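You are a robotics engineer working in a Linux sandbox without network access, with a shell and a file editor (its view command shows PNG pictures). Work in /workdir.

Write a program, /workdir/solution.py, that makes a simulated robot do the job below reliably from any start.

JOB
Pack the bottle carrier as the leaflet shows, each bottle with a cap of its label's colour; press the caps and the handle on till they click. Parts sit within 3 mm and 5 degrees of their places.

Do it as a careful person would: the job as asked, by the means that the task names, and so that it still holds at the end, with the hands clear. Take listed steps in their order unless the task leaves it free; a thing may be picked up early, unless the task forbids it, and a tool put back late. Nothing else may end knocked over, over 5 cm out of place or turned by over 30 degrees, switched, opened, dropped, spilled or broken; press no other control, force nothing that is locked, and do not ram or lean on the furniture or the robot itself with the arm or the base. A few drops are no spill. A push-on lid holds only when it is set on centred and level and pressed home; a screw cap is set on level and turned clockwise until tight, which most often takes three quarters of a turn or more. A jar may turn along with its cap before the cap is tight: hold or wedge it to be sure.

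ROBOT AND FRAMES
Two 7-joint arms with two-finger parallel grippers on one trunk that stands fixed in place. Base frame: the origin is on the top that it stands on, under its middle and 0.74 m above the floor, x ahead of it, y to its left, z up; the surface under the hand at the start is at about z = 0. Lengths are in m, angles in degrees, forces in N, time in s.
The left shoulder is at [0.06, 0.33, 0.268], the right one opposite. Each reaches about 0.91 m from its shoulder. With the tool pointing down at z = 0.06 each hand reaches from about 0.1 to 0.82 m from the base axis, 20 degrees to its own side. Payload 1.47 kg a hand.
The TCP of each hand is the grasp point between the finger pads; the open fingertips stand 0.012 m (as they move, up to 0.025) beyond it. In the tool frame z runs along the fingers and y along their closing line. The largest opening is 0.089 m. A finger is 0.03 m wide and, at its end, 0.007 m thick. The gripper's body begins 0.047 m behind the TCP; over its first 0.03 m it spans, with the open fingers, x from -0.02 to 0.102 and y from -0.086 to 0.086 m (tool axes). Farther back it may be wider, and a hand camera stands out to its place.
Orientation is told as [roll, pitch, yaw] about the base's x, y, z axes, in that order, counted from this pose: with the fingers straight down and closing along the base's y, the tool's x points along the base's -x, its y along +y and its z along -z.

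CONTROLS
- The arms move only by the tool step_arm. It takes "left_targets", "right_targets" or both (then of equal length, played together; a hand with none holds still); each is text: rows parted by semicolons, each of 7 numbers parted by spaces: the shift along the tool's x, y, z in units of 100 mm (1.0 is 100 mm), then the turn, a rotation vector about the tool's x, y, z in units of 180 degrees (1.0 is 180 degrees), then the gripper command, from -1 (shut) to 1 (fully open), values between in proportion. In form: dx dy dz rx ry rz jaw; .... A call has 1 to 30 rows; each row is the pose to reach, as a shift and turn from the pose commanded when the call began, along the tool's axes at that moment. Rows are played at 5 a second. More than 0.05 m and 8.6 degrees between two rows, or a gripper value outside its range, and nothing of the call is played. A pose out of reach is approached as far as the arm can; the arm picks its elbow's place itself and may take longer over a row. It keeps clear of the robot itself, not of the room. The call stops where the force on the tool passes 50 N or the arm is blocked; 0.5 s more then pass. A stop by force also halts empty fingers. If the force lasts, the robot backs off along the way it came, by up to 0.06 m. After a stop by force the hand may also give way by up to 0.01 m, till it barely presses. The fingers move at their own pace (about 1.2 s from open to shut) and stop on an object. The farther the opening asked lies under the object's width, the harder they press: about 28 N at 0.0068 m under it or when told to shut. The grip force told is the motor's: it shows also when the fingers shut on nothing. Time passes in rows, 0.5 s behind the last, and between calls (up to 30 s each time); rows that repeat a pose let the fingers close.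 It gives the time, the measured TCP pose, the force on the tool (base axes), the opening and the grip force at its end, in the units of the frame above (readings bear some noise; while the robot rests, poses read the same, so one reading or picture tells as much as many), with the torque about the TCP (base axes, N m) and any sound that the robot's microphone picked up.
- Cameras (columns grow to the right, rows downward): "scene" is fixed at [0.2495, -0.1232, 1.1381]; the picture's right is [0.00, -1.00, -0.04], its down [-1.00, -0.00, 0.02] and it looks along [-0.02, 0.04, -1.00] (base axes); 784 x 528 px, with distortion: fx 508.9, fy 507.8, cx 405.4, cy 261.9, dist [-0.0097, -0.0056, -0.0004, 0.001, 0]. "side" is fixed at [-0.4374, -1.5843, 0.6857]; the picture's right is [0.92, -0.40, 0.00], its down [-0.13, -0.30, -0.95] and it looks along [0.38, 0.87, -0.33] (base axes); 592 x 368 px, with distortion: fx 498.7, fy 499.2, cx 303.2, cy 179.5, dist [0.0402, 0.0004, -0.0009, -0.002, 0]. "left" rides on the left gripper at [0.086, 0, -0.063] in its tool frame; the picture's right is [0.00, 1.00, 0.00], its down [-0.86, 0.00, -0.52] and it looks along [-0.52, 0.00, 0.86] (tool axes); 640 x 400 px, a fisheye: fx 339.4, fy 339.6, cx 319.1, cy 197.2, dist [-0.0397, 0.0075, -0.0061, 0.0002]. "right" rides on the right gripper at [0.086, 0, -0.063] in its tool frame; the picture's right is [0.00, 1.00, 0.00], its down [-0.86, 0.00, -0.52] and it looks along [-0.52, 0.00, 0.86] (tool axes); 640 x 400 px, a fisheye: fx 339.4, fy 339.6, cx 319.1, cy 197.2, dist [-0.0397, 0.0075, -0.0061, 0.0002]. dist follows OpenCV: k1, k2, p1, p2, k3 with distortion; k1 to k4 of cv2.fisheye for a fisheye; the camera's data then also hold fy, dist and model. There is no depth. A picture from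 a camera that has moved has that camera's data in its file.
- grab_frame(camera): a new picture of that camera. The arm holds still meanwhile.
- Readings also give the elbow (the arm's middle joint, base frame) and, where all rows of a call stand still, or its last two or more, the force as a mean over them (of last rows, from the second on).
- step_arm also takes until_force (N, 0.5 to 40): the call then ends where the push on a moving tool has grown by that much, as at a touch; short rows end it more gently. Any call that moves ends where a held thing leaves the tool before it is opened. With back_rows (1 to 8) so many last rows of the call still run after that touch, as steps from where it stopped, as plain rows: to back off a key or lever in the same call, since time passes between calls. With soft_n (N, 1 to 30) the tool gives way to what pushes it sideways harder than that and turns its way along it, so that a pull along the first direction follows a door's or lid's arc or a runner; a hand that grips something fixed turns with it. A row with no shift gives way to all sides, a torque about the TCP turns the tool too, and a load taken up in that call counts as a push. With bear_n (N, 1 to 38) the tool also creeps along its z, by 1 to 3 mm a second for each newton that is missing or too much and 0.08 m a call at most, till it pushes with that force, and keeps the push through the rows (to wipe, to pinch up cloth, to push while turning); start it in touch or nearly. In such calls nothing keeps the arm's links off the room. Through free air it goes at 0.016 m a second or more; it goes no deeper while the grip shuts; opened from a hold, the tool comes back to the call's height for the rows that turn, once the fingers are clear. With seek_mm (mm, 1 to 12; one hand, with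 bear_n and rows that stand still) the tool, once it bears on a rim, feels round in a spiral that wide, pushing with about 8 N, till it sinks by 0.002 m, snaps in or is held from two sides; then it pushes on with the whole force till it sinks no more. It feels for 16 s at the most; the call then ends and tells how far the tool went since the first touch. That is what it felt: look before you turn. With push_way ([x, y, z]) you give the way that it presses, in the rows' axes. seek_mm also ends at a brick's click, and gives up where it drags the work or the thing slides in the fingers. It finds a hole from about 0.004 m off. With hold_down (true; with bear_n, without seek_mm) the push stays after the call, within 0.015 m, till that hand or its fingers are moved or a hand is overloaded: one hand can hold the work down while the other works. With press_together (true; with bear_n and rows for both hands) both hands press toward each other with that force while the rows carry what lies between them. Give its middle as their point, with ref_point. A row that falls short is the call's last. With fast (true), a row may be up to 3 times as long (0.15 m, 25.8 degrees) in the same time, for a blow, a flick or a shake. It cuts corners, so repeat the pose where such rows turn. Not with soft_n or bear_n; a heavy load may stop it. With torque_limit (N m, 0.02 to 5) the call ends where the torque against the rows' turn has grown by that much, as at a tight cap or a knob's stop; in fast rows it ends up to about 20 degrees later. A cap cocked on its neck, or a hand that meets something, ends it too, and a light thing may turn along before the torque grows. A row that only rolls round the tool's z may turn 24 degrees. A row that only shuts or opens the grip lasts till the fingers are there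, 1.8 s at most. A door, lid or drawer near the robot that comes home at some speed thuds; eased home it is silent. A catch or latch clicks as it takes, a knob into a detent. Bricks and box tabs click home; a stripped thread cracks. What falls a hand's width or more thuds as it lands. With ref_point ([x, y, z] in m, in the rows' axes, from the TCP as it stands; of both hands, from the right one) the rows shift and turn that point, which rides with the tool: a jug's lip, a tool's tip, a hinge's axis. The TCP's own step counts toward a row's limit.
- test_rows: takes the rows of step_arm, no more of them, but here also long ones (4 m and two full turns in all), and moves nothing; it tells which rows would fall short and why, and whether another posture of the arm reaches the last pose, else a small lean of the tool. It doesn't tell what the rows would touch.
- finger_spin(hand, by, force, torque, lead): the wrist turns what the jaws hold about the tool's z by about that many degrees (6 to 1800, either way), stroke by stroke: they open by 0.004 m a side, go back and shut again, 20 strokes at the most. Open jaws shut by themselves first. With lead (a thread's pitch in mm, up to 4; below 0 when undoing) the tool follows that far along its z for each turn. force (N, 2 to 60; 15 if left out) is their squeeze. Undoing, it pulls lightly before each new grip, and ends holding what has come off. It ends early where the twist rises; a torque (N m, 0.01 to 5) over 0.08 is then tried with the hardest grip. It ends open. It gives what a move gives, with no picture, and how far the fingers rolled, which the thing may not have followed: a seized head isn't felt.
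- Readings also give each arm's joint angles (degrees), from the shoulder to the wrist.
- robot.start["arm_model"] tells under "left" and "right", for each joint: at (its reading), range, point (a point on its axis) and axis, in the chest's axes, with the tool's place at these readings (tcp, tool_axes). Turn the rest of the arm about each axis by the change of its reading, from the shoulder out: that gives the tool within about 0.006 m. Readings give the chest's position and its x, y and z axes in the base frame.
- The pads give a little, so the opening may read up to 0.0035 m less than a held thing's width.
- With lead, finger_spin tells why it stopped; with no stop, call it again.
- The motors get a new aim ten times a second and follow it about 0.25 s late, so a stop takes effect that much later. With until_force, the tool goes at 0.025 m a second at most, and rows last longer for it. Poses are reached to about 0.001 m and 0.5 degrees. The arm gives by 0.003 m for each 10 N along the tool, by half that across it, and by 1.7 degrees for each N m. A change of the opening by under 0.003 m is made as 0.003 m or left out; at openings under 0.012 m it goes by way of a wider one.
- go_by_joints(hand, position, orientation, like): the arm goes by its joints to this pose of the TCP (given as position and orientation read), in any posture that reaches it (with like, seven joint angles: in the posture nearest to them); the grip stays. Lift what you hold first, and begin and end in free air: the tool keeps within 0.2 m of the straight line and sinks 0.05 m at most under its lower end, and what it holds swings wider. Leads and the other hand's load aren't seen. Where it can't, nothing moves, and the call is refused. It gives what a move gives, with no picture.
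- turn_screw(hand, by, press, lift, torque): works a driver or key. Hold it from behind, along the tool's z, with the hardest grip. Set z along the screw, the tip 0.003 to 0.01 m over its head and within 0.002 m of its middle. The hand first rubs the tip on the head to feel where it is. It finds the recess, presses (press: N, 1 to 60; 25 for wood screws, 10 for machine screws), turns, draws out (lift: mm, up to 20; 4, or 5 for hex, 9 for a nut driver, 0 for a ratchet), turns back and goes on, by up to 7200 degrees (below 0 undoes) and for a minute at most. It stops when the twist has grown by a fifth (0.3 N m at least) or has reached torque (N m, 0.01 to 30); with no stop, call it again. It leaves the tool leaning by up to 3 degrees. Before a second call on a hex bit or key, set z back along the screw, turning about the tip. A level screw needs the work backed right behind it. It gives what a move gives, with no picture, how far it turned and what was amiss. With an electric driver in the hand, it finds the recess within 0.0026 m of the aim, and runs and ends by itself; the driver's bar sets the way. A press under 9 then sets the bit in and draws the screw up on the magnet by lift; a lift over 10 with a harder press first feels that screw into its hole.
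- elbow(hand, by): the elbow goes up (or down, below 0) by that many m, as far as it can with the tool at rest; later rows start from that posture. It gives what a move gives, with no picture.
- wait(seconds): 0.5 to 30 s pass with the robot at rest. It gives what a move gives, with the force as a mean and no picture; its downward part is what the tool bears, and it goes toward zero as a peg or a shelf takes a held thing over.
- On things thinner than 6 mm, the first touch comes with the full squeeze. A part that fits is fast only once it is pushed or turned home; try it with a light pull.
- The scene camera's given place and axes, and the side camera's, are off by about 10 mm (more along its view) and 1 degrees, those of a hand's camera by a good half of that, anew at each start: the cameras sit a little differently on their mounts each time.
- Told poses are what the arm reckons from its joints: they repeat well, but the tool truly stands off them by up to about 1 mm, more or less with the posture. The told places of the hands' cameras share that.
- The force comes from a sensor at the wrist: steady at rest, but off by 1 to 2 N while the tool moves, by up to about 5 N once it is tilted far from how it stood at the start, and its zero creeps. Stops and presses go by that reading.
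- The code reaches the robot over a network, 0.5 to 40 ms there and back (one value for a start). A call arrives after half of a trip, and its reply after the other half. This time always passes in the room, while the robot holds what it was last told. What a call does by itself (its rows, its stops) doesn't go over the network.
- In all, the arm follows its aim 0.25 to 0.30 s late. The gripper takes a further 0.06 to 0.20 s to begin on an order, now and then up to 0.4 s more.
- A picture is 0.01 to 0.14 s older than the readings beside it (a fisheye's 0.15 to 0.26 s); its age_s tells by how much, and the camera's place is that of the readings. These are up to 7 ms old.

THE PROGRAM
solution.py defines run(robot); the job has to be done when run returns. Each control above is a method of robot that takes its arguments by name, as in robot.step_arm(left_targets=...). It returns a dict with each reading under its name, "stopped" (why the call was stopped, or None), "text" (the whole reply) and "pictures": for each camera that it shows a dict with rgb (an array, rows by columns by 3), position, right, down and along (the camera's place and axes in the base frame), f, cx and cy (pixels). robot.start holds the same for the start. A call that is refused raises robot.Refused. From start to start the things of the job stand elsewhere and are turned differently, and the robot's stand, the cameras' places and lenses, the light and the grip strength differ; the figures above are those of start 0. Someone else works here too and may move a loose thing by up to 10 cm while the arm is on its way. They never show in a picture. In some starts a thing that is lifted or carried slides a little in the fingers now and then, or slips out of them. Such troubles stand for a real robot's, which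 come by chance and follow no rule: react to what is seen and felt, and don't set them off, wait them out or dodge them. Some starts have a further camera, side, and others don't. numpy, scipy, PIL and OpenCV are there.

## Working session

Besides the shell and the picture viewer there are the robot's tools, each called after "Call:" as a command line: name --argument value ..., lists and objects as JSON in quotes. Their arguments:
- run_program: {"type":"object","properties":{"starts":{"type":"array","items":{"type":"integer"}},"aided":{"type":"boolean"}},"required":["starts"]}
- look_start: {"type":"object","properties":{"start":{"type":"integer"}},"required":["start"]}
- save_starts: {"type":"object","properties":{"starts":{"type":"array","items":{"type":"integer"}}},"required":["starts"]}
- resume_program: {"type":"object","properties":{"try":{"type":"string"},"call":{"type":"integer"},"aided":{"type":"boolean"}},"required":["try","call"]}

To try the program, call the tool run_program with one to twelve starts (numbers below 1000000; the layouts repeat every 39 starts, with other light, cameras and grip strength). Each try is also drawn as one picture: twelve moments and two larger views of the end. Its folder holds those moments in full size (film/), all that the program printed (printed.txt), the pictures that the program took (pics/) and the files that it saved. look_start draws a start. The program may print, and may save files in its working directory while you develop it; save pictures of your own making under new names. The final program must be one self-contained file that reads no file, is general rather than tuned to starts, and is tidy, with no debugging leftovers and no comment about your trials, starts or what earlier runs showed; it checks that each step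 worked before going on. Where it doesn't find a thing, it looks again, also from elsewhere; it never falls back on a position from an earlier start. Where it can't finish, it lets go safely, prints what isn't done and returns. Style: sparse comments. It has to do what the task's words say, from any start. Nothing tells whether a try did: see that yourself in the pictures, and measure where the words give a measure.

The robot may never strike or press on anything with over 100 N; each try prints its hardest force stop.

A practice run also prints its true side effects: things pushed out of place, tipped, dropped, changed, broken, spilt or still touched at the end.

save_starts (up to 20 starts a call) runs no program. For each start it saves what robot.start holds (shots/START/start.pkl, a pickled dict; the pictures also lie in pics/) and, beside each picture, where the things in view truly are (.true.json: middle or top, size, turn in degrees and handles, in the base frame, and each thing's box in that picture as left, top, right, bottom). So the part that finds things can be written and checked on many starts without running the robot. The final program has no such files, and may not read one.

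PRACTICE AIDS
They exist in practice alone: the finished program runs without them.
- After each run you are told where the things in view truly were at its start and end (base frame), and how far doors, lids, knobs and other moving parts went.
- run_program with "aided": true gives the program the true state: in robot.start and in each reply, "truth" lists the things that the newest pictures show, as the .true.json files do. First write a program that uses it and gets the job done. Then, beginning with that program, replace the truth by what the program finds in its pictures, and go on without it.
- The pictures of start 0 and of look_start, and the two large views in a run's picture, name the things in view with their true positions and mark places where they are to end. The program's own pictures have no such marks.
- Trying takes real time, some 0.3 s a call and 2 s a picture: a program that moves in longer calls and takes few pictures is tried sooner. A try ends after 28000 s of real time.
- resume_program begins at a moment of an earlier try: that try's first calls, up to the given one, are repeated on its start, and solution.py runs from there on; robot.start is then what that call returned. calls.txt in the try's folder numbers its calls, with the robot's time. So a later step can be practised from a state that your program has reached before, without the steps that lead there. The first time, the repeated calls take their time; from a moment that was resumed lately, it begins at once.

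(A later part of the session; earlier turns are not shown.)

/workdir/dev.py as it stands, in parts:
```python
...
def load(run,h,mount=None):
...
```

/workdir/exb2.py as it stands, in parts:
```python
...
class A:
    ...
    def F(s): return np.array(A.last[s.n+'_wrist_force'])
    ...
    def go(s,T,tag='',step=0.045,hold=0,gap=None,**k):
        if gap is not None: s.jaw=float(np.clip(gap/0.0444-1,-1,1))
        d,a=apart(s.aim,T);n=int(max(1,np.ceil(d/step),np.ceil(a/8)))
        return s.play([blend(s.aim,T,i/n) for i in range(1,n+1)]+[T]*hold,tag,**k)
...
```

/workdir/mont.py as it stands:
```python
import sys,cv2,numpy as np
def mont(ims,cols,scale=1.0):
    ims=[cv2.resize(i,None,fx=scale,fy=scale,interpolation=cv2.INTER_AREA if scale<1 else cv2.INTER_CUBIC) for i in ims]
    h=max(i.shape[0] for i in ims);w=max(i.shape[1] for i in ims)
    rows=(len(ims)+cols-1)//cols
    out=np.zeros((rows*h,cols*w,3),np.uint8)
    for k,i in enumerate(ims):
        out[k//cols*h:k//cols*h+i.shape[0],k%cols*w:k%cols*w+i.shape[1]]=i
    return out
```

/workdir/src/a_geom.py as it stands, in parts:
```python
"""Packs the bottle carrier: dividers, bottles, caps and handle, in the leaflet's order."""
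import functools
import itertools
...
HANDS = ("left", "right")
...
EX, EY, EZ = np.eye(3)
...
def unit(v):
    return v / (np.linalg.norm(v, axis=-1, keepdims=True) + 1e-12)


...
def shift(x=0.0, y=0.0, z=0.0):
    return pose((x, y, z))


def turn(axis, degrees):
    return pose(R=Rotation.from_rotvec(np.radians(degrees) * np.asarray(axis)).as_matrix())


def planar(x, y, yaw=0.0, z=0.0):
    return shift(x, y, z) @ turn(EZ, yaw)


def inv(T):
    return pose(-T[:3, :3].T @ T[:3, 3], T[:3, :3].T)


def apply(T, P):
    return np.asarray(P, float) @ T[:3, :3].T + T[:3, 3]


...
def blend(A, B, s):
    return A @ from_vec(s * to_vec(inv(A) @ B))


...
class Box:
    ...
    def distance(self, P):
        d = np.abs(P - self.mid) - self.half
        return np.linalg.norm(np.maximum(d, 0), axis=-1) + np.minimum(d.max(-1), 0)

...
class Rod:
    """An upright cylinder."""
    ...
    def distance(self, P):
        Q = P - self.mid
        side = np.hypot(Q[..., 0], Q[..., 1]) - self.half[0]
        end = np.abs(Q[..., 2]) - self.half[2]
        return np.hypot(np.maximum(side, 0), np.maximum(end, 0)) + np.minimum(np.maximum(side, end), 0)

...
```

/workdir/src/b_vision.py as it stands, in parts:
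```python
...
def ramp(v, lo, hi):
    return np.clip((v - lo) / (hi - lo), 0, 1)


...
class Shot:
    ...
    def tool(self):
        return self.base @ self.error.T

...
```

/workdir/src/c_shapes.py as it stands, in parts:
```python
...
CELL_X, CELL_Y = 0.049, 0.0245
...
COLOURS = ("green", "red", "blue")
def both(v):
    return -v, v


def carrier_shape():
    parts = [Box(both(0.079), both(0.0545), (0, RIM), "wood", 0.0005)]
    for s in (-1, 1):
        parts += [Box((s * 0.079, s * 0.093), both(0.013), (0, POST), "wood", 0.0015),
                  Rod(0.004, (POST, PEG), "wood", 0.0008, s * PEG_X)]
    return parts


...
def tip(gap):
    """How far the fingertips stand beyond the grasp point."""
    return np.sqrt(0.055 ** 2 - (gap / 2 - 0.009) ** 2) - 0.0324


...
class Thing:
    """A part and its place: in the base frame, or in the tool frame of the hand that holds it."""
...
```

Call:
run_program --starts '[13]'

```text
start 13: the program ran to its end; ended at 18 s after 262 calls; force stops 0; side effects: none; picture: runs/016_start13/film.png
truly, at the start (base frame, m): wooden bottle carrier middle [0.279, -0.111, 0.089], turned -97.0 degrees; long divider middle [0.456, -0.262, 0.038], turned -83.0 degrees; short divider middle [0.377, -0.272, 0.038], turned -83.0 degrees; short divider middle [0.416, -0.267, 0.038], turned -83.0 degrees; oil bottle middle [0.402, 0.033, 0.063], turned 147.0 degrees; oil bottle middle [0.365, 0.121, 0.063], turned -161.0 degrees; vinegar bottle middle [0.262, 0.224, 0.063], turned -3.0 degrees; vinegar bottle middle [0.267, 0.151, 0.063], turned -83.0 degrees; must bottle middle [0.165, 0.319, 0.063], turned -21.0 degrees; must bottle middle [0.236, 0.382, 0.063], turned -105.0 degrees; green bottle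 cap middle [0.196, 0.029, 0.014], turned -19.0 degrees; green bottle cap middle [0.225, 0.096, 0.014], turned -103.0 degrees; red bottle cap middle [0.088, -0.191, 0.014], turned -109.0 degrees; red bottle cap middle [0.242, -0.277, 0.014], turned -89.0 degrees; blue bottle cap middle [0.217, -0.44, 0.014], turned 51.0 degrees; blue bottle cap middle [0.159, -0.189, 0.014], turned 106.0 degrees
truly, at the end (base frame, m): wooden bottle carrier middle [0.279, -0.111, 0.089], turned -97.0 degrees; long divider middle [0.456, -0.262, 0.038], turned -83.0 degrees; short divider middle [0.377, -0.272, 0.038], turned -83.0 degrees; short divider middle [0.416, -0.267, 0.038], turned -83.0 degrees; oil bottle middle [0.402, 0.033, 0.063], turned 147.0 degrees; oil bottle middle [0.365, 0.121, 0.063], turned -161.0 degrees; vinegar bottle middle [0.262, 0.224, 0.063], turned -3.0 degrees; vinegar bottle middle [0.267, 0.151, 0.063], turned -83.0 degrees; must bottle middle [0.165, 0.319, 0.063], turned -21.0 degrees; must bottle middle [0.236, 0.382, 0.063], turned -105.0 degrees; green bottle cap middle [0.196, 0.029, 0.014], turned -19.0 degrees; green bottle cap middle [0.225, 0.096, 0.014], turned -103.0 degrees; red bottle cap middle [0.088, -0.191, 0.014], turned -109.0 degrees; red bottle cap middle [0.242, -0.277, 0.014], turned -89.0 degrees; blue bottle cap middle [0.217, -0.44, 0.014], turned 51.0 degrees; blue bottle cap middle [0.159, -0.189, 0.014], turned 106.0 degrees
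'), (-20, 'ok'), (-30, 'ok'), (-45, 'ok')]
0.118 0.17 -40 [(0, 'ok'), (-10, 'ok'), (-20, 'ok'), (-30, 'ok'), (-45, 'ok')]
0.118 0.17 80 [(0, 'ok'), (-10, 'ok'), (-20, 'ok'), (-30, 'ok'), (-45, 'ok')]
0.118 0.145 0 [(0, 'ok'), (-10, 'ok'), (-20, 'ok'), (-30, 'ok'), (-45, 'ok')]
0.118 0.145 40 [(0, 'ok'), (-10, 'ok'), (-20, 'ok'), (-30, 'ok'), (-45, 'ok')]
0.118 0.145 -40 [(0, 'ok'), (-10, 'ok'), (-20, 'ok'), (-30, 'ok'), (-45, 'ok')]
0.118 0.145 80 [(0, 'ok'), (-10, 'ok'), (-20, 'ok'), (-30, 'ok'), (-45, 'ok')]
0.118 0.125 0 [(0, '6:body:26*'), (-10, 'ok'), (-20, 'ok'), (-30, 'ok'), (-45, 'ok')]
0.118 0.125 40 [(0, 'ok'), (-10, 'ok'), (-20, 'ok'), (-30, 'ok'), (-45, 'ok')]
0.118 0.125 -40 [(0, 'ok'), (-10, 'ok'), (-20, 'ok'), (-30, 'ok'), (-45, 'ok')]
0.118 0.125 80 [(0, '3:body:10'), (-10, '3:body:8'), (-20, '5:body:16'), (-30, '5:body:10'), (-45, 'ok')]
0.118 0.105 0 [(0, '4:body:35'), (-10, '4:body:10*'), (-20, 'ok'), (-30, 'ok'), (-45, 'ok')]
0.118 0.105 40 [(0, '3:body:5'), (-10, '6:body:9'), (-20, '5:body:28'), (-30, '5:body:25'), (-45, '5:body:21')]
0.118 0.105 -40 [(0, '4:body:33'), (-10, '4:body:14'), (-20, '5:body:26'), (-30, '5:body:24'), (-45, '5:body:21')]
0.118 0.105 80 [(0, '3:body:29'), (-10, '3:body:28'), (-20, '3:body:25'), (-30, '3:body:23'), (-45, '3:body:20')]
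0.034 0.66 [(0, 'ok'), (15, 'ok'), (30, 'ok'), (45, 'ok')] [(-15, 'ok'), (-30, 'ok')]
0.034 0.7 [(0, 'ok'), (15, 'ok'), (30, 'ok'), (45, 'ok')] [(-15, 'ok'), (-30, 'ok')]
0.034 0.74 [(0, '3:the arm is s:38'), (15, 'ok'), (30, 'ok'), (45, 'ok')] [(-15, 'ok'), (-30, 'ok')]
0.034 0.78 [(0, '3:the arm is s:87'), (15, 'ok'), (30, 'ok'), (45, 'ok')] [(-15, '3:the arm is s:32'), (-30, 'ok')]
0.034 0.82 [(0, '3:the arm is s:133'), (15, '3:the arm is s:49'), (30, 'ok'), (45, 'ok')] [(-15, '3:the arm is s:79'), (-30, '3:the arm is s:34')]
0.118 0.66 [(0, '3:the arm is s:12*'), (15, 'ok'), (30, 'ok'), (45, 'ok')] [(-15, 'ok'), (-30, 'ok')]
0.118 0.7 [(0, '3:the arm is s:48*'), (15, 'ok'), (30, 'ok'), (45, 'ok')] [(-15, '3:the arm is s:4*'), (-30, 'ok')]
0.118 0.74 [(0, '3:the arm is s:84'), (15, '3:the arm is s:16*'), (30, 'ok'), (45, 'ok')] [(-15, '3:the arm is s:41*'), (-30, 'ok')]
0.118 0.78 [(0, '3:the arm is s:122'), (15, '3:the arm is s:54*'), (30, 'ok'), (45, 'ok')] [(-15, '3:the arm is s:78'), (-30, '3:the arm is s:35*')]
0.118 0.82 [(0, '3:the arm is s:160'), (15, '3:the arm is s:91'), (30, '3:the arm is s:26*'), (45, 'ok')] [(-15, '3:the arm is s:116'), (-30, '3:the arm is s:71')]
```

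```bash
cd /workdir; head -c 9000 runs/016*/printed.txt | tr -d "'"
```

```text
[ 4.89500041e-01 -2.34099188e-02  3.34400000e-01 -1.79976590e+02] [-64.0, 59.8, 112.8, 92.0, -57.2, 108.5, -140.3]
1 park t 4.2 p [0.3385, -0.5985, 0.3459] [0.2, -0.3, 21.9] F [0.0, -0.1, -0.1] M [0.01, 0.02, 0.0] gap 0.0887 0.1 |  []
[   0.39154629  -35.66695966    0.3351     -144.33304034] [51.5, -17.5, -13.3, 116.7, -4.0, 80.4, -140.6]
2 l t 10.4 p [0.4098, 0.3297, 0.3002] [0.0, 0.2, -179.8] F [0.1, -0.2, -0.1] M [0.04, 0.0, 0.01] gap 0.0395 0.1 |  []
[9.3, -25.6, -7.5, 129.5, -3.4, 75.8, 3.5] [-0.0181, 0.3499, 0.5549]
lean of pitch 20 at wrist 0 [ 3.42020143e-01 -1.15079156e-16 -9.39692621e-01]
0.034 0.2 0 [(0, ok), (-10, ok), (-20, ok), (-30, ok), (-45, ok)]
0.034 0.2 40 [(0, ok), (-10, ok), (-20, ok), (-30, ok), (-45, ok)]
0.034 0.2 -40 [(0, ok), (-10, ok), (-20, ok), (-30, ok), (-45, ok)]
0.034 0.2 80 [(0, ok), (-10, ok), (-20, ok), (-30, ok), (-45, ok)]
0.034 0.17 0 [(0, 6:J24:10*), (-10, ok), (-20, ok), (-30, ok), (-45, ok)]
0.034 0.17 40 [(0, 6:J24:10*), (-10, ok), (-20, ok), (-30, ok), (-45, ok)]
0.034 0.17 -40 [(0, 6:J24:10*), (-10, ok), (-20, ok), (-30, ok), (-45, ok)]
0.034 0.17 80 [(0, 6:J24:10*), (-10, ok), (-20, ok), (-30, ok), (-45, ok)]
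0.034 0.145 0 [(0, 5:J24:18*), (-10, ok), (-20, ok), (-30, ok), (-45, ok)]
0.034 0.145 40 [(0, 5:J24:18*), (-10, ok), (-20, ok), (-30, ok), (-45, ok)]
0.034 0.145 -40 [(0, 5:J24:18*), (-10, ok), (-20, ok), (-30, ok), (-45, ok)]
0.034 0.145 80 [(0, 5:J24:18), (-10, 6:J24:39), (-20, 6:body:14), (-30, ok), (-45, ok)]
0.034 0.125 0 [(0, 4:body:30), (-10, 6:body:8*), (-20, ok), (-30, ok), (-45, ok)]
0.034 0.125 40 [(0, 5:J24:41*), (-10, 6:J24:24*), (-20, ok), (-30, ok), (-45, ok)]
0.034 0.125 -40 [(0, 5:J24:41*), (-10, 6:J24:18*), (-20, ok), (-30, ok), (-45, ok)]
0.034 0.125 80 [(0, 3:body:10), (-10, 3:body:8), (-20, 4:body:60), (-30, 4:body:53), (-45, 6:body:31)]
0.034 0.105 0 [(0, 4:body:119), (-10, 4:body:94), (-20, ok), (-30, 5:body:31*), (-45, 5:body:26*)]
0.034 0.105 40 [(0, 3:body:5), (-10, 4:body:14), (-20, 4:body:71), (-30, 4:body:68), (-45, 4:body:66)]
0.034 0.105 -40 [(0, 4:body:117), (-10, 4:body:98), (-20, 4:body:71), (-30, 4:body:68), (-45, 4:body:64)]
0.034 0.105 80 [(0, 3:body:29), (-10, 3:body:28), (-20, 3:body:25), (-30, 3:body:23), (-45, 3:body:20)]
0.118 0.2 0 [(0, ok), (-10, ok), (-20, ok), (-30, ok), (-45, ok)]
0.118 0.2 40 [(0, ok), (-10, ok), (-20, ok), (-30, ok), (-45, ok)]
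0.118 0.2 -40 [(0, ok), (-10, ok), (-20, ok), (-30, ok), (-45, ok)]
0.118 0.2 80 [(0, ok), (-10, ok), (-20, ok), (-30, ok), (-45, ok)]
0.118 0.17 0 [(0, ok), (-10, ok), (-20, ok), (-30, ok), (-45, ok)]
0.118 0.17 40 [(0, ok), (-10, ok), (-20, ok), (-30, ok), (-45, ok)]
0.118 0.17 -40 [(0, ok), (-10, ok), (-20, ok), (-30, ok), (-45, ok)]
0.118 0.17 80 [(0, ok), (-10, ok), (-20, ok), (-30, ok), (-45, ok)]
0.118 0.145 0 [(0, ok), (-10, ok), (-20, ok), (-30, ok), (-45, ok)]
0.118 0.145 40 [(0, ok), (-10, ok), (-20, ok), (-30, ok), (-45, ok)]
0.118 0.145 -40 [(0, ok), (-10, ok), (-20, ok), (-30, ok), (-45, ok)]
0.118 0.145 80 [(0, ok), (-10, ok), (-20, ok), (-30, ok), (-45, ok)]
0.118 0.125 0 [(0, 6:body:26*), (-10, ok), (-20, ok), (-30, ok), (-45, ok)]
0.118 0.125 40 [(0, ok), (-10, ok), (-20, ok), (-30, ok), (-45, ok)]
0.118 0.125 -40 [(0, ok), (-10, ok), (-20, ok), (-30, ok), (-45, ok)]
0.118 0.125 80 [(0, 3:body:10), (-10, 3:body:8), (-20, 5:body:16), (-30, 5:body:10), (-45, ok)]
0.118 0.105 0 [(0, 4:body:35), (-10, 4:body:10*), (-20, ok), (-30, ok), (-45, ok)]
0.118 0.105 40 [(0, 3:body:5), (-10, 6:body:9), (-20, 5:body:28), (-30, 5:body:25), (-45, 5:body:21)]
0.118 0.105 -40 [(0, 4:body:33), (-10, 4:body:14), (-20, 5:body:26), (-30, 5:body:24), (-45, 5:body:21)]
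0.118 0.105 80 [(0, 3:body:29), (-10, 3:body:28), (-20, 3:body:25), (-30, 3:body:23), (-45, 3:body:20)]
0.034 0.66 [(0, ok), (15, ok), (30, ok), (45, ok)] [(-15, ok), (-30, ok)]
0.034 0.7 [(0, ok), (15, ok), (30, ok), (45, ok)] [(-15, ok), (-30, ok)]
0.034 0.74 [(0, 3:the arm is s:38), (15, ok), (30, ok), (45, ok)] [(-15, ok), (-30, ok)]
0.034 0.78 [(0, 3:the arm is s:87), (15, ok), (30, ok), (45, ok)] [(-15, 3:the arm is s:32), (-30, ok)]
0.034 0.82 [(0, 3:the arm is s:133), (15, 3:the arm is s:49), (30, ok), (45, ok)] [(-15, 3:the arm is s:79), (-30, 3:the arm is s:34)]
0.118 0.66 [(0, 3:the arm is s:12*), (15, ok), (30, ok), (45, ok)] [(-15, ok), (-30, ok)]
0.118 0.7 [(0, 3:the arm is s:48*), (15, ok), (30, ok), (45, ok)] [(-15, 3:the arm is s:4*), (-30, ok)]
0.118 0.74 [(0, 3:the arm is s:84), (15, 3:the arm is s:16*), (30, ok), (45, ok)] [(-15, 3:the arm is s:41*), (-30, ok)]
0.118 0.78 [(0, 3:the arm is s:122), (15, 3:the arm is s:54*), (30, ok), (45, ok)] [(-15, 3:the arm is s:78), (-30, 3:the arm is s:35*)]
0.118 0.82 [(0, 3:the arm is s:160), (15, 3:the arm is s:91), (30, 3:the arm is s:26*), (45, ok)] [(-15, 3:the arm is s:116), (-30, 3:the arm is s:71)]
```

```bash
cd /workdir && cat > src/f_reach.py <<'E'


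# ---------------------------------------------------------------- room for the arms

FLIP = turn(EX, 180)
SHOULDER = {"left": np.array([0.06, 0.33, 0.268]), "right": np.array([0.06, -0.33, 0.268])}
OVER = 0.2  # what is carried passes this high
PITCHES = (0, -10, 10, -20, 20, -30, 30, 40)
GRIP = {  # kind: where the pads take it (along, up), the TCP's distance behind that, its width, the opening
    "long": (0.039, 0.055, 0.017, 0.005, 0.022), "short": (0.025, 0.055, 0.017, 0.005, 0.022),
    "bottle": (0, 0.112, 0.011, 0.019, 0.036), "cap": (0, 0.019, 0.015, 0.024, 0.038),
    "handle": (0, 0.011, 0.017, 0.024, 0.038)}


def fixtures(hand):
    """The robot's mast and the feet of its arms, as that hand meets them."""
    found = [Thing("mast", parts=[Rod(0.053, (0, 0.08), None), Box((-0.12, 0.072), both(0.031), (0.08, 0.1), None)]),
             Thing("pole", T=shift(z=0.1) @ turn(EY, -22), parts=[Rod(0.02, (0, 0.6), None)])]
    for side, p in SHOULDER.items():
        foot = [Rod(0.065, (0, 0.015), None), Rod(0.05, (0, 0.17), None), Box((-0.1, 0), both(0.03), (0, 0.05), None),
                Rod(0.055 if side == hand else 0.11, (0.17, 0.33), None)]
        found.append(Thing("foot", T=shift(*p[:2]), parts=foot))
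    return found


@functools.lru_cache
def hand_shape(gap):
    """The room that a hand takes, with its way back along the tool."""
    end, half = tip(gap) + 0.0024, gap / 2
    spans = [(both(0.015), (s * half, s * (half + wide)), end - back)
             for s in (-1, 1) for wide, back in ((0.007, 0), (0.0135, 0.012))]
    spans += [(both(0.012), both(half + 0.025), end - 0.036), (both(0.008), both(half + 0.05), end - 0.046),
              (both(0.025), both(0.05), -0.044), (both(0.038), both(0.05), -0.075),
              ((-0.057, 0), both(0.017), -0.078), ((0.069, 0.108), both(0.018), -0.046),
              ((0, 0.1), both(0.018), -0.07), (both(0.045), both(0.05), -0.14)]
    return [Box(x, y, (z, -0.3), None) for x, y, z in spans]


def clearance(parts, T, cloud):
    """How far these solids, at the pose T, stay from the points."""
    P = apply(inv(T), cloud)
    lo, hi = np.min([p.mid - p.half for p in parts], 0), np.max([p.mid + p.half for p in parts], 0)
    P = P[((P > lo - 0.03) & (P < hi + 0.03)).all(1)]
    return min(p.distance(P).min() for p in parts) if len(P) else 0.03


def grip_on(kind, pitch):
    """The tool's pose in the frame of the thing that it takes."""
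    along, up, back = GRIP[kind][:3]
    return shift(along, 0, up) @ FLIP @ turn(EY, pitch) @ shift(z=-back)


def copies(kind, T):
    """The poses in which a thing at T looks the same."""
    return [T @ turn(EZ, a) for a in range(0, 360, 15 if kind in ("bottle", "cap") else 180)]


def bearing(hand, T):
    """A tool pose as radius, azimuth and height about the shoulder, the wrist's turn and the tool's pitch."""
    d = T[:2, 3] - SHOULDER[hand][:2]
    azimuth, yaw = np.degrees([np.arctan2(d[1], d[0]), np.arctan2(T[0, 1], -T[1, 1])])
    pitch = np.degrees(np.arctan2(T[2, 0], -T[2, 2]))
    return np.array([np.hypot(*d), azimuth, T[2, 3], (yaw - azimuth + 180) % 360 - 180, pitch])


def at_bearing(hand, r, azimuth, z, wrist=0.0, pitch=0.0):
    return shift(*SHOULDER[hand][:2]) @ turn(EZ, azimuth) @ planar(r, 0, wrist, z) @ FLIP @ turn(EY, pitch)


def limbs(hand, T):
    """About where the wrist and the raised elbow are, from the shoulder."""
    behind = T[:3, 3] - 0.247 * T[:3, 2] - SHOULDER[hand]
    out = unit(behind * (1, 1, 0))
    wrist = behind - 0.076 * unit(out - T[:3, 2] * (out @ T[:3, 2]))
    d = np.linalg.norm(wrist)
    rise = np.arctan2(wrist[2], wrist @ out) + np.arccos(np.clip((d * d - 0.0346) / (0.5954 * d), -1, 1))
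    return wrist, 0.298 * (np.cos(rise) * out + np.sin(rise) * EZ)


def strain(hand, T):
    """How awkward a pose is for an arm: from 0, and infinite out of reach."""
    r, azimuth, _, wrist, _ = bearing(hand, T)
    span = np.linalg.norm(limbs(hand, T)[0])
    if not 0.108 < span < 0.643 or abs(wrist) > 165 or abs(azimuth) > 135 or r < 0.095:
        return np.inf
    return (0.5 * (wrist / 120) ** 2 + 4 * ramp(abs(wrist), 125, 165) + 1.5 * ramp(span, 0.18, 0.108)
            + 1.5 * ramp(span, 0.59, 0.643) + ramp(abs(azimuth), 90, 135))


def cheapest(options, extra):
    """Yields (cost, option) from the cheapest on; extra gives a further cost that is slow to work out."""
    heap = [(cost, i, False, option) for i, (cost, option) in enumerate(options) if np.isfinite(cost)]
    heapq.heapify(heap)
    while heap:
        cost, i, whole, option = heapq.heappop(heap)
        if whole:
            yield cost, option
        elif np.isfinite(cost := cost + extra(option)):
            heapq.heappush(heap, (cost, i, True, option))


class Room:
    """What one arm has to keep clear of."""

    def __init__(self, hand, things, wall):
        self.hand, self.wall = hand, wall
        self.cloud = np.concatenate([apply(t.T, t.cloud) for t in things + fixtures(hand)])

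    def free(self, poses, gap, load=None):
        """The least clearance of the hand and its load over these poses."""
        lo, hi = np.min(poses, 0)[:3, 3], np.max(poses, 0)[:3, 3]
        cloud = self.cloud[((self.cloud > lo - (0.22, 0.22, 0.16)) & (self.cloud < hi + (0.22, 0.22, 0.4))).all(1)]
        least = 0.03
        for T in poses:
            arm = SHOULDER[self.hand] + limbs(self.hand, T)
            corners = apply(T, [(0.108, 0, -0.046), (0.015, 0, 0.025), (-0.015, 0, 0.025)])
            least = min(least, clearance(hand_shape(round(gap, 3)), T, cloud), corners[:, 2].min() + 0.004,
                        -apply(inv(self.wall), np.r_[arm, [corners[0], T[:3, 3]]])[:, 1].max() - 0.06)
            if load:
                least = min(least, clearance(load.parts, T @ load.T, cloud))
        return least

    def visits(self, ways, gap):
        """Yields (cost, way) for the straight ways (pose above, pose at the work) that the hand can go."""
        def risk(way):
            straight = np.allclose(unit(way[1][:3, 3] - way[0][:3, 3]), way[1][:3, 2], atol=0.02)
            room = self.free([blend(*way, s) for s in ((1,) if straight else (1, 0.85, 0.7, 0.5, 0.25, 0))], gap)
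            return np.inf if room < 0.001 else 4 * ramp(room, 0.006, 0.001) + ramp(room, 0.02, 0.006)

        return cheapest([(max(strain(self.hand, T) for T in way), way) for way in ways], risk)


def way_to_take(T, lift):
    """Along the tool, from where a thing would be lifted by that much."""
    return T @ shift(z=lift / T[2, 2]), T


def way_to_put(T, lift):
    return shift(z=lift) @ T, T
E
sed -i 's/^import functools$/import functools\nimport heapq/' src/a_geom.py
cat > t17.py <<'E'
from dev import *
LAY=pickle.load(open('lay.pkl','rb'))
def goals(C,kind,colour):
    if kind=='long': return [C@shift(z=0.008+0.025)]
    if kind=='short': return [C@planar(s*CELL_Y,0,90,0.008+0.004) for s in (-1,1)]
    if kind=='handle': return [C@shift(z=0.1677)]
    x=CELL_X*(COLOURS.index(colour)-1)
    return [C@shift(x,s*CELL_Y,0.008 if kind=='bottle' else 0.1104) for s in (-1,1)]
def first(g): return next(g,(np.inf,None))
for k in range(int(sys.argv[1]),39,2):
    L=LAY[k];t0=time.time()
    W=[Thing(*l) for l in L];C=[t for t in W if t.kind=='carrier'][0];Lf=[t for t in W if t.kind=='leaflet'][0];msg=[];wall=Lf.T@inv(LEAN)@shift(y=0.22)
    for kind in ('long','short','bottle','cap','handle'):
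        batch=[t for t in W if t.kind==kind and t.T[2,3]<0.05];cnt={}
        for t in batch:
            i=cnt[t.colour]=cnt.get(t.colour,-1)+1;goal=goals(C.T,kind,t.colour)[i]
            obs=[o for o in W if o is not t and o is not C]
            Cs=Thing('carrier',T=C.T,parts=carrier_shape()[1:]+[Box(both(0.079),both(0.0545),(0,0.06),'wood')])
            R={h:Room(h,obs+[Cs],wall) for h in HANDS};res={}
            def extra(o):
                h,p=o;G=grip_on(kind,p)
                a=first(R[h].visits([way_to_take(F@G,OVER-t.T[2,3]) for F in copies(kind,t.T)],GRIP[kind][4]))[0]
                b=first(R[h].visits([way_to_put(F@G,OVER-goal[2,3]) for F in copies(kind,goal)],GRIP[kind][3]+0.008))[0]
                res[o]=(round(float(a),1),round(float(b),1));return a+b
            c,o=first(cheapest([(abs(p)/20,(h,p)) for h in HANDS for p in PITCHES],extra))
            if c>4: msg.append(f"{t} {t.T[:2,3].round(2)} {c:.1f} {o} {res.get(o)}"+('' if o else f" pick {min(res.items(),key=lambda v:v[1][0])} put {min(res.items(),key=lambda v:v[1][1])}"))
            W.remove(t)
            if kind in('bottle','cap'): W.append(Thing(kind,t.colour,goal@shift(z=0.0001)));W[-1].kind='in'
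    print(k,round(time.time()-t0),*['\n     '+m for m in msg],flush=True)
E
export OMP_NUM_THREADS=1; timeout 560 python t17.py 0 > o1.txt 2>&1 & timeout 560 python t17.py 1 > o2.txt 2>&1; wait; cat o1.txt o2.txt | tr -d "'"
```

```text
0 16 
     long divider [ 0.44 -0.38] 5.4 (right, 10) (0.7, 4.2) 
     short divider [ 0.36 -0.38] inf None None pick ((right, 0), (0.7, inf)) put ((left, 0), (inf, inf)) 
     short divider [ 0.4  -0.38] inf None None pick ((right, 0), (0.2, inf)) put ((left, 0), (inf, inf))
2 17 
     long divider [ 0.41 -0.42] 6.3 (right, 10) (0.8, 5.0) 
     short divider [ 0.34 -0.38] inf None None pick ((right, -10), (0.6, inf)) put ((left, 0), (inf, inf)) 
     short divider [ 0.37 -0.4 ] inf None None pick ((right, 0), (0.2, inf)) put ((left, 0), (inf, inf)) 
     handle [ 0.47 -0.18] 4.4 (right, 0) (4.4, 0.0)
4 15 
     long divider [ 0.34 -0.29] 5.4 (right, 10) (0.8, 4.0) 
     short divider [ 0.26 -0.29] inf None None pick ((left, 10), (0.5, inf)) put ((left, 0), (5.4, inf)) 
     short divider [ 0.3  -0.29] inf None None pick ((left, 20), (0.0, inf)) put ((left, 0), (inf, inf)) 
     blue bottle [0.1  0.23] 4.3 (left, 10) (3.5, 0.3)
6 12 
     long divider [ 0.41 -0.22] 5.2 (right, 10) (0.7, 4.0) 
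     short divider [ 0.33 -0.22] inf None None pick ((left, 10), (0.5, inf)) put ((left, 0), (1.3, inf)) 
     short divider [ 0.37 -0.22] inf None None pick ((left, 10), (0.0, inf)) put ((left, 0), (1.3, inf))
8 14 
     long divider [ 0.37 -0.18] 5.0 (left, 10) (0.5, 4.0) 
     short divider [ 0.29 -0.19] inf None None pick ((left, 0), (0.5, inf)) put ((left, 0), (0.5, inf)) 
     short divider [ 0.33 -0.18] inf None None pick ((left, 0), (0.0, inf)) put ((left, 0), (0.0, inf))
10 12 
     long divider [0.76 0.13] 5.7 (left, 30) (0.5, 3.6) 
     short divider [0.72 0.06] inf None None pick ((left, 20), (0.4, inf)) put ((left, 0), (inf, inf)) 
     short divider [0.74 0.1 ] inf None None pick ((left, 20), (0.0, inf)) put ((left, 0), (inf, inf)) 
     green cap [0.84 0.21] 4.2 (left, 20) (2.0, 1.2)
12 23 
     long divider [0.36 0.01] 6.7 (left, 10) (0.5, 5.6) 
     short divider [ 0.29 -0.02] inf None None pick ((left, 0), (0.5, inf)) put ((left, 0), (0.5, inf)) 
     short divider [ 0.32 -0.  ] inf None None pick ((left, 0), (0.0, inf)) put ((left, 0), (0.0, inf))
14 15 
     long divider [ 0.46 -0.41] 5.2 (right, 10) (0.7, 4.0) 
     short divider [ 0.39 -0.38] inf None None pick ((right, 0), (0.7, inf)) put ((left, 0), (inf, inf)) 
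     short divider [ 0.43 -0.39] inf None None pick ((right, 0), (0.2, inf)) put ((left, 0), (inf, inf)) 
     green cap [ 0.19 -0.33] 4.1 (left, -30) (1.4, 1.2)
16 14 
     long divider [ 0.45 -0.02] 5.3 (right, 10) (0.5, 4.3) 
     short divider [0.37 0.01] inf None None pick ((right, 0), (0.5, inf)) put ((left, 0), (0.7, inf)) 
     short divider [ 0.41 -0.  ] inf None None pick ((right, 0), (0.0, inf)) put ((left, 0), (0.2, inf)) 
     handle [-0.01  1.05] inf None None pick ((left, 0), (inf, 0.2)) put ((right, 10), (inf, 0.0))
18 15 
     long divider [ 0.47 -0.43] 5.3 (right, 10) (0.7, 4.0) 
     short divider [ 0.39 -0.4 ] inf None None pick ((right, 0), (0.7, inf)) put ((left, 0), (inf, inf)) 
     short divider [ 0.43 -0.42] inf None None pick ((right, 0), (0.2, inf)) put ((left, 0), (inf, inf))
20 19 
     long divider [ 0.35 -0.48] 6.0 (right, 10) (0.8, 4.8) 
     short divider [ 0.27 -0.45] inf None None pick ((right, 0), (0.7, inf)) put ((left, 0), (inf, inf)) 
     short divider [ 0.31 -0.46] inf None None pick ((right, 0), (0.2, inf)) put ((left, 0), (inf, inf))
22 15 
     long divider [ 0.36 -0.39] 5.3 (right, 10) (0.7, 4.1) 
     short divider [ 0.28 -0.38] inf None None pick ((right, -20), (0.8, inf)) put ((left, 0), (inf, inf)) 
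     short divider [ 0.32 -0.38] inf None None pick ((right, 0), (0.2, inf)) put ((left, 0), (inf, inf))
24 13 
     long divider [ 0.43 -0.21] 5.1 (left, 10) (0.6, 4.0) 
     short divider [ 0.35 -0.2 ] inf None None pick ((left, 10), (0.5, inf)) put ((left, 0), (1.0, inf)) 
     short divider [ 0.39 -0.2 ] inf None None pick ((left, 10), (0.0, inf)) put ((left, 0), (1.0, inf))
26 15 
     long divider [ 0.43 -0.63] 6.3 (right, 10) (0.7, 5.1) 
     short divider [ 0.36 -0.6 ] inf None None pick ((right, 0), (0.7, inf)) put ((left, 0), (inf, inf)) 
     short divider [ 0.39 -0.62] inf None None pick ((right, 0), (0.2, inf)) put ((left, 0), (inf, inf))
28 15 
     long divider [ 0.36 -0.11] 5.1 (right, 10) (0.6, 4.0) 
     short divider [ 0.3  -0.07] inf None None pick ((left, 0), (0.6, inf)) put ((left, 0), (0.6, inf)) 
     short divider [ 0.33 -0.09] inf None None pick ((right, 10), (0.0, inf)) put ((left, 0), (0.1, inf))
30 13 
     long divider [ 0.48 -0.14] 5.0 (left, 10) (0.6, 4.0) 
     short divider [ 0.4  -0.14] inf None None pick ((left, 0), (0.5, inf)) put ((left, 0), (0.5, inf)) 
     short divider [ 0.44 -0.14] inf None None pick ((left, 10), (0.0, inf)) put ((left, 0), (0.5, inf))
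32 13 
     long divider [ 0.35 -0.23] 5.1 (left, 10) (0.5, 4.1) 
     short divider [ 0.27 -0.22] inf None None pick ((left, 0), (0.5, inf)) put ((left, 0), (0.5, inf)) 
     short divider [ 0.31 -0.22] inf None None pick ((left, 10), (0.0, inf)) put ((left, 0), (0.5, inf))
34 13 
     long divider [ 0.4  -0.19] 5.0 (left, 10) (0.5, 4.0) 
     short divider [ 0.33 -0.23] inf None None pick ((left, 10), (0.5, inf)) put ((left, 0), (1.5, inf)) 
     short divider [ 0.37 -0.21] inf None None pick ((left, 10), (0.0, inf)) put ((left, 0), (1.0, inf))
36 17 
     long divider [ 0.36 -0.36] 5.3 (right, 10) (0.7, 4.0) 
     short divider [ 0.28 -0.34] inf None None pick ((left, 20), (0.6, inf)) put ((left, 0), (inf, inf)) 
     short divider [ 0.32 -0.35] inf None None pick ((left, 30), (0.1, inf)) put ((left, 0), (inf, inf))
38 13 
     long divider [0.47 0.02] 5.3 (left, 10) (0.5, 4.3) 
     short divider [0.39 0.01] inf None None pick ((left, 0), (0.6, inf)) put ((left, 0), (0.6, inf)) 
     short divider [0.43 0.01] inf None None pick ((left, 0), (0.1, inf)) put ((left, 0), (0.1, inf))
1 16 
     long divider [ 0.38 -0.33] 5.6 (right, 10) (0.6, 4.5) 
     short divider [ 0.31 -0.36] inf None None pick ((left, 30), (0.5, inf)) put ((left, 0), (inf, inf)) 
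     short divider [ 0.35 -0.35] inf None None pick ((left, 30), (0.0, inf)) put ((left, 0), (inf, inf)) 
     green cap [ 0.07 -0.2 ] 4.1 (right, -30) (1.6, 1.0)
3 9 
     long divider [0.35 0.03] 5.3 (left, 10) (0.6, 4.2) 
     short divider [0.27 0.04] inf None None pick ((left, 0), (0.5, inf)) put ((left, 0), (0.5, inf)) 
     short divider [0.31 0.03] inf None None pick ((right, 0), (0.0, inf)) put ((left, 0), (0.1, inf))
5 15 
     long divider [ 0.36 -0.2 ] 5.1 (left, 10) (0.5, 4.1) 
     short divider [ 0.28 -0.22] inf None None pick ((left, 10), (0.5, inf)) put ((left, 0), (0.8, inf)) 
     short divider [ 0.32 -0.21] inf None None pick ((left, 10), (0.0, inf)) put ((left, 0), (0.4, inf))
7 13 
     long divider [ 0.46 -0.11] 5.1 (right, 10) (0.6, 4.0) 
     short divider [ 0.39 -0.09] inf None None pick ((right, 0), (0.5, inf)) put ((left, 0), (0.6, inf)) 
     short divider [ 0.43 -0.1 ] inf None None pick ((left, 0), (0.1, inf)) put ((left, 0), (0.1, inf))
9 14 
     long divider [ 0.37 -0.22] 5.2 (left, 10) (0.5, 4.1) 
     short divider [ 0.29 -0.22] inf None None pick ((left, 10), (0.5, inf)) put ((left, 0), (0.7, inf)) 
     short divider [ 0.33 -0.22] inf None None pick ((left, 10), (0.0, inf)) put ((left, 0), (0.7, inf))
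11 15 
     long divider [ 0.45 -0.11] 5.1 (right, 10) (0.6, 4.0) 
     short divider [ 0.37 -0.1 ] inf None None pick ((left, 0), (0.5, inf)) put ((left, 0), (0.5, inf)) 
     short divider [ 0.41 -0.1 ] inf None None pick ((left, 0), (0.1, inf)) put ((left, 0), (0.1, inf))
13 16 
     long divider [ 0.46 -0.26] 5.3 (right, 10) (0.7, 4.0) 
     short divider [ 0.38 -0.27] inf None None pick ((left, 20), (0.6, inf)) put ((left, 0), (6.0, inf)) 
     short divider [ 0.42 -0.27] inf None None pick ((left, 20), (0.0, inf)) put ((left, 0), (inf, inf)) 
     blue bottle [0.16 0.32] 4.4 (left, -20) (0.3, 3.1)
15 15 
     long divider [ 0.42 -0.5 ] 5.2 (right, 10) (0.6, 4.1) 
     short divider [ 0.34 -0.52] inf None None pick ((right, 0), (0.5, inf)) put ((left, 0), (inf, inf)) 
     short divider [ 0.38 -0.51] inf None None pick ((right, 0), (0.1, inf)) put ((left, 0), (inf, inf)) 
     red cap [ 0.21 -0.19] 5.5 (left, -10) (3.6, 1.4)
17 9 
     long divider [ 0.64 -0.36] 5.2 (right, 10) (0.7, 4.1) 
     short divider [ 0.56 -0.38] inf None None pick ((right, 0), (0.7, inf)) put ((left, 0), (inf, inf)) 
     short divider [ 0.6  -0.37] inf None None pick ((right, 0), (0.2, inf)) put ((left, 0), (inf, inf))
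19 14 
     long divider [ 0.4  -0.18] 5.0 (left, 10) (0.5, 4.0) 
     short divider [ 0.32 -0.2 ] inf None None pick ((left, 10), (0.5, inf)) put ((left, 0), (0.7, inf)) 
     short divider [ 0.36 -0.19] inf None None pick ((left, 10), (0.0, inf)) put ((left, 0), (0.5, inf))
21 16 
     long divider [ 0.36 -0.42] 5.2 (right, 10) (0.7, 4.0) 
     short divider [ 0.28 -0.42] inf None None pick ((right, 0), (0.6, inf)) put ((left, 0), (inf, inf)) 
     short divider [ 0.32 -0.42] inf None None pick ((right, -30), (0.1, inf)) put ((left, 0), (inf, inf))
23 13 
     long divider [ 0.41 -0.08] 5.0 (left, 10) (0.6, 4.0) 
     short divider [ 0.33 -0.07] inf None None pick ((left, 0), (0.6, inf)) put ((left, 0), (0.6, inf)) 
     short divider [ 0.37 -0.08] inf None None pick ((left, 0), (0.1, inf)) put ((left, 0), (0.1, inf)) 
     blue cap [0.17 0.29] 5.1 (right, -30) (2.1, 1.5)
25 14 
     long divider [ 0.37 -0.13] 5.1 (left, 10) (0.5, 4.1) 
     short divider [ 0.29 -0.12] inf None None pick ((left, 0), (0.5, inf)) put ((left, 0), (0.5, inf)) 
     short divider [ 0.33 -0.13] inf None None pick ((left, 0), (0.0, inf)) put ((left, 0), (0.0, inf))
27 13 
     long divider [ 0.38 -0.31] 5.2 (right, 10) (0.7, 4.0) 
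     short divider [ 0.3  -0.32] inf None None pick ((left, 20), (0.5, inf)) put ((left, 0), (inf, inf)) 
     short divider [ 0.34 -0.32] inf None None pick ((left, 20), (0.0, inf)) put ((left, 0), (inf, inf))
29 14 
     long divider [ 0.4 -0.3] 5.2 (right, 10) (0.7, 4.0) 
     short divider [ 0.32 -0.33] inf None None pick ((left, 20), (0.5, inf)) put ((left, 0), (inf, inf)) 
     short divider [ 0.36 -0.31] inf None None pick ((left, 20), (0.0, inf)) put ((left, 0), (inf, inf))
31 16 
     long divider [ 0.35 -0.12] 5.1 (left, 10) (0.5, 4.0) 
     short divider [ 0.28 -0.16] inf None None pick ((left, 0), (0.5, inf)) put ((left, 0), (0.5, inf)) 
     short divider [ 0.32 -0.14] inf None None pick ((left, 0), (0.0, inf)) put ((left, 0), (0.0, inf))
33 9 
     long divider [0.44 0.6 ] 5.0 (left, 10) (0.5, 4.0) 
     short divider [0.49 0.54] inf None None pick ((left, 0), (0.5, inf)) put ((left, 0), (0.5, inf)) 
     short divider [0.46 0.57] inf None None pick ((left, 0), (0.0, inf)) put ((left, 0), (0.0, inf))
35 14 
     long divider [ 0.44 -0.11] 5.0 (left, 10) (0.5, 4.0) 
     short divider [ 0.36 -0.12] inf None None pick ((left, 0), (0.5, inf)) put ((left, 0), (0.5, inf)) 
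     short divider [ 0.4  -0.12] inf None None pick ((left, 0), (0.0, inf)) put ((left, 0), (0.0, inf))
37 18 
     long divider [ 0.38 -0.07] 5.1 (right, 10) (0.6, 4.1) 
     short divider [ 0.3  -0.05] inf None None pick ((left, 0), (0.5, inf)) put ((left, 0), (0.5, inf)) 
     short divider [ 0.34 -0.06] inf None None pick ((right, 10), (0.0, inf)) put ((left, 0), (0.1, inf))
```

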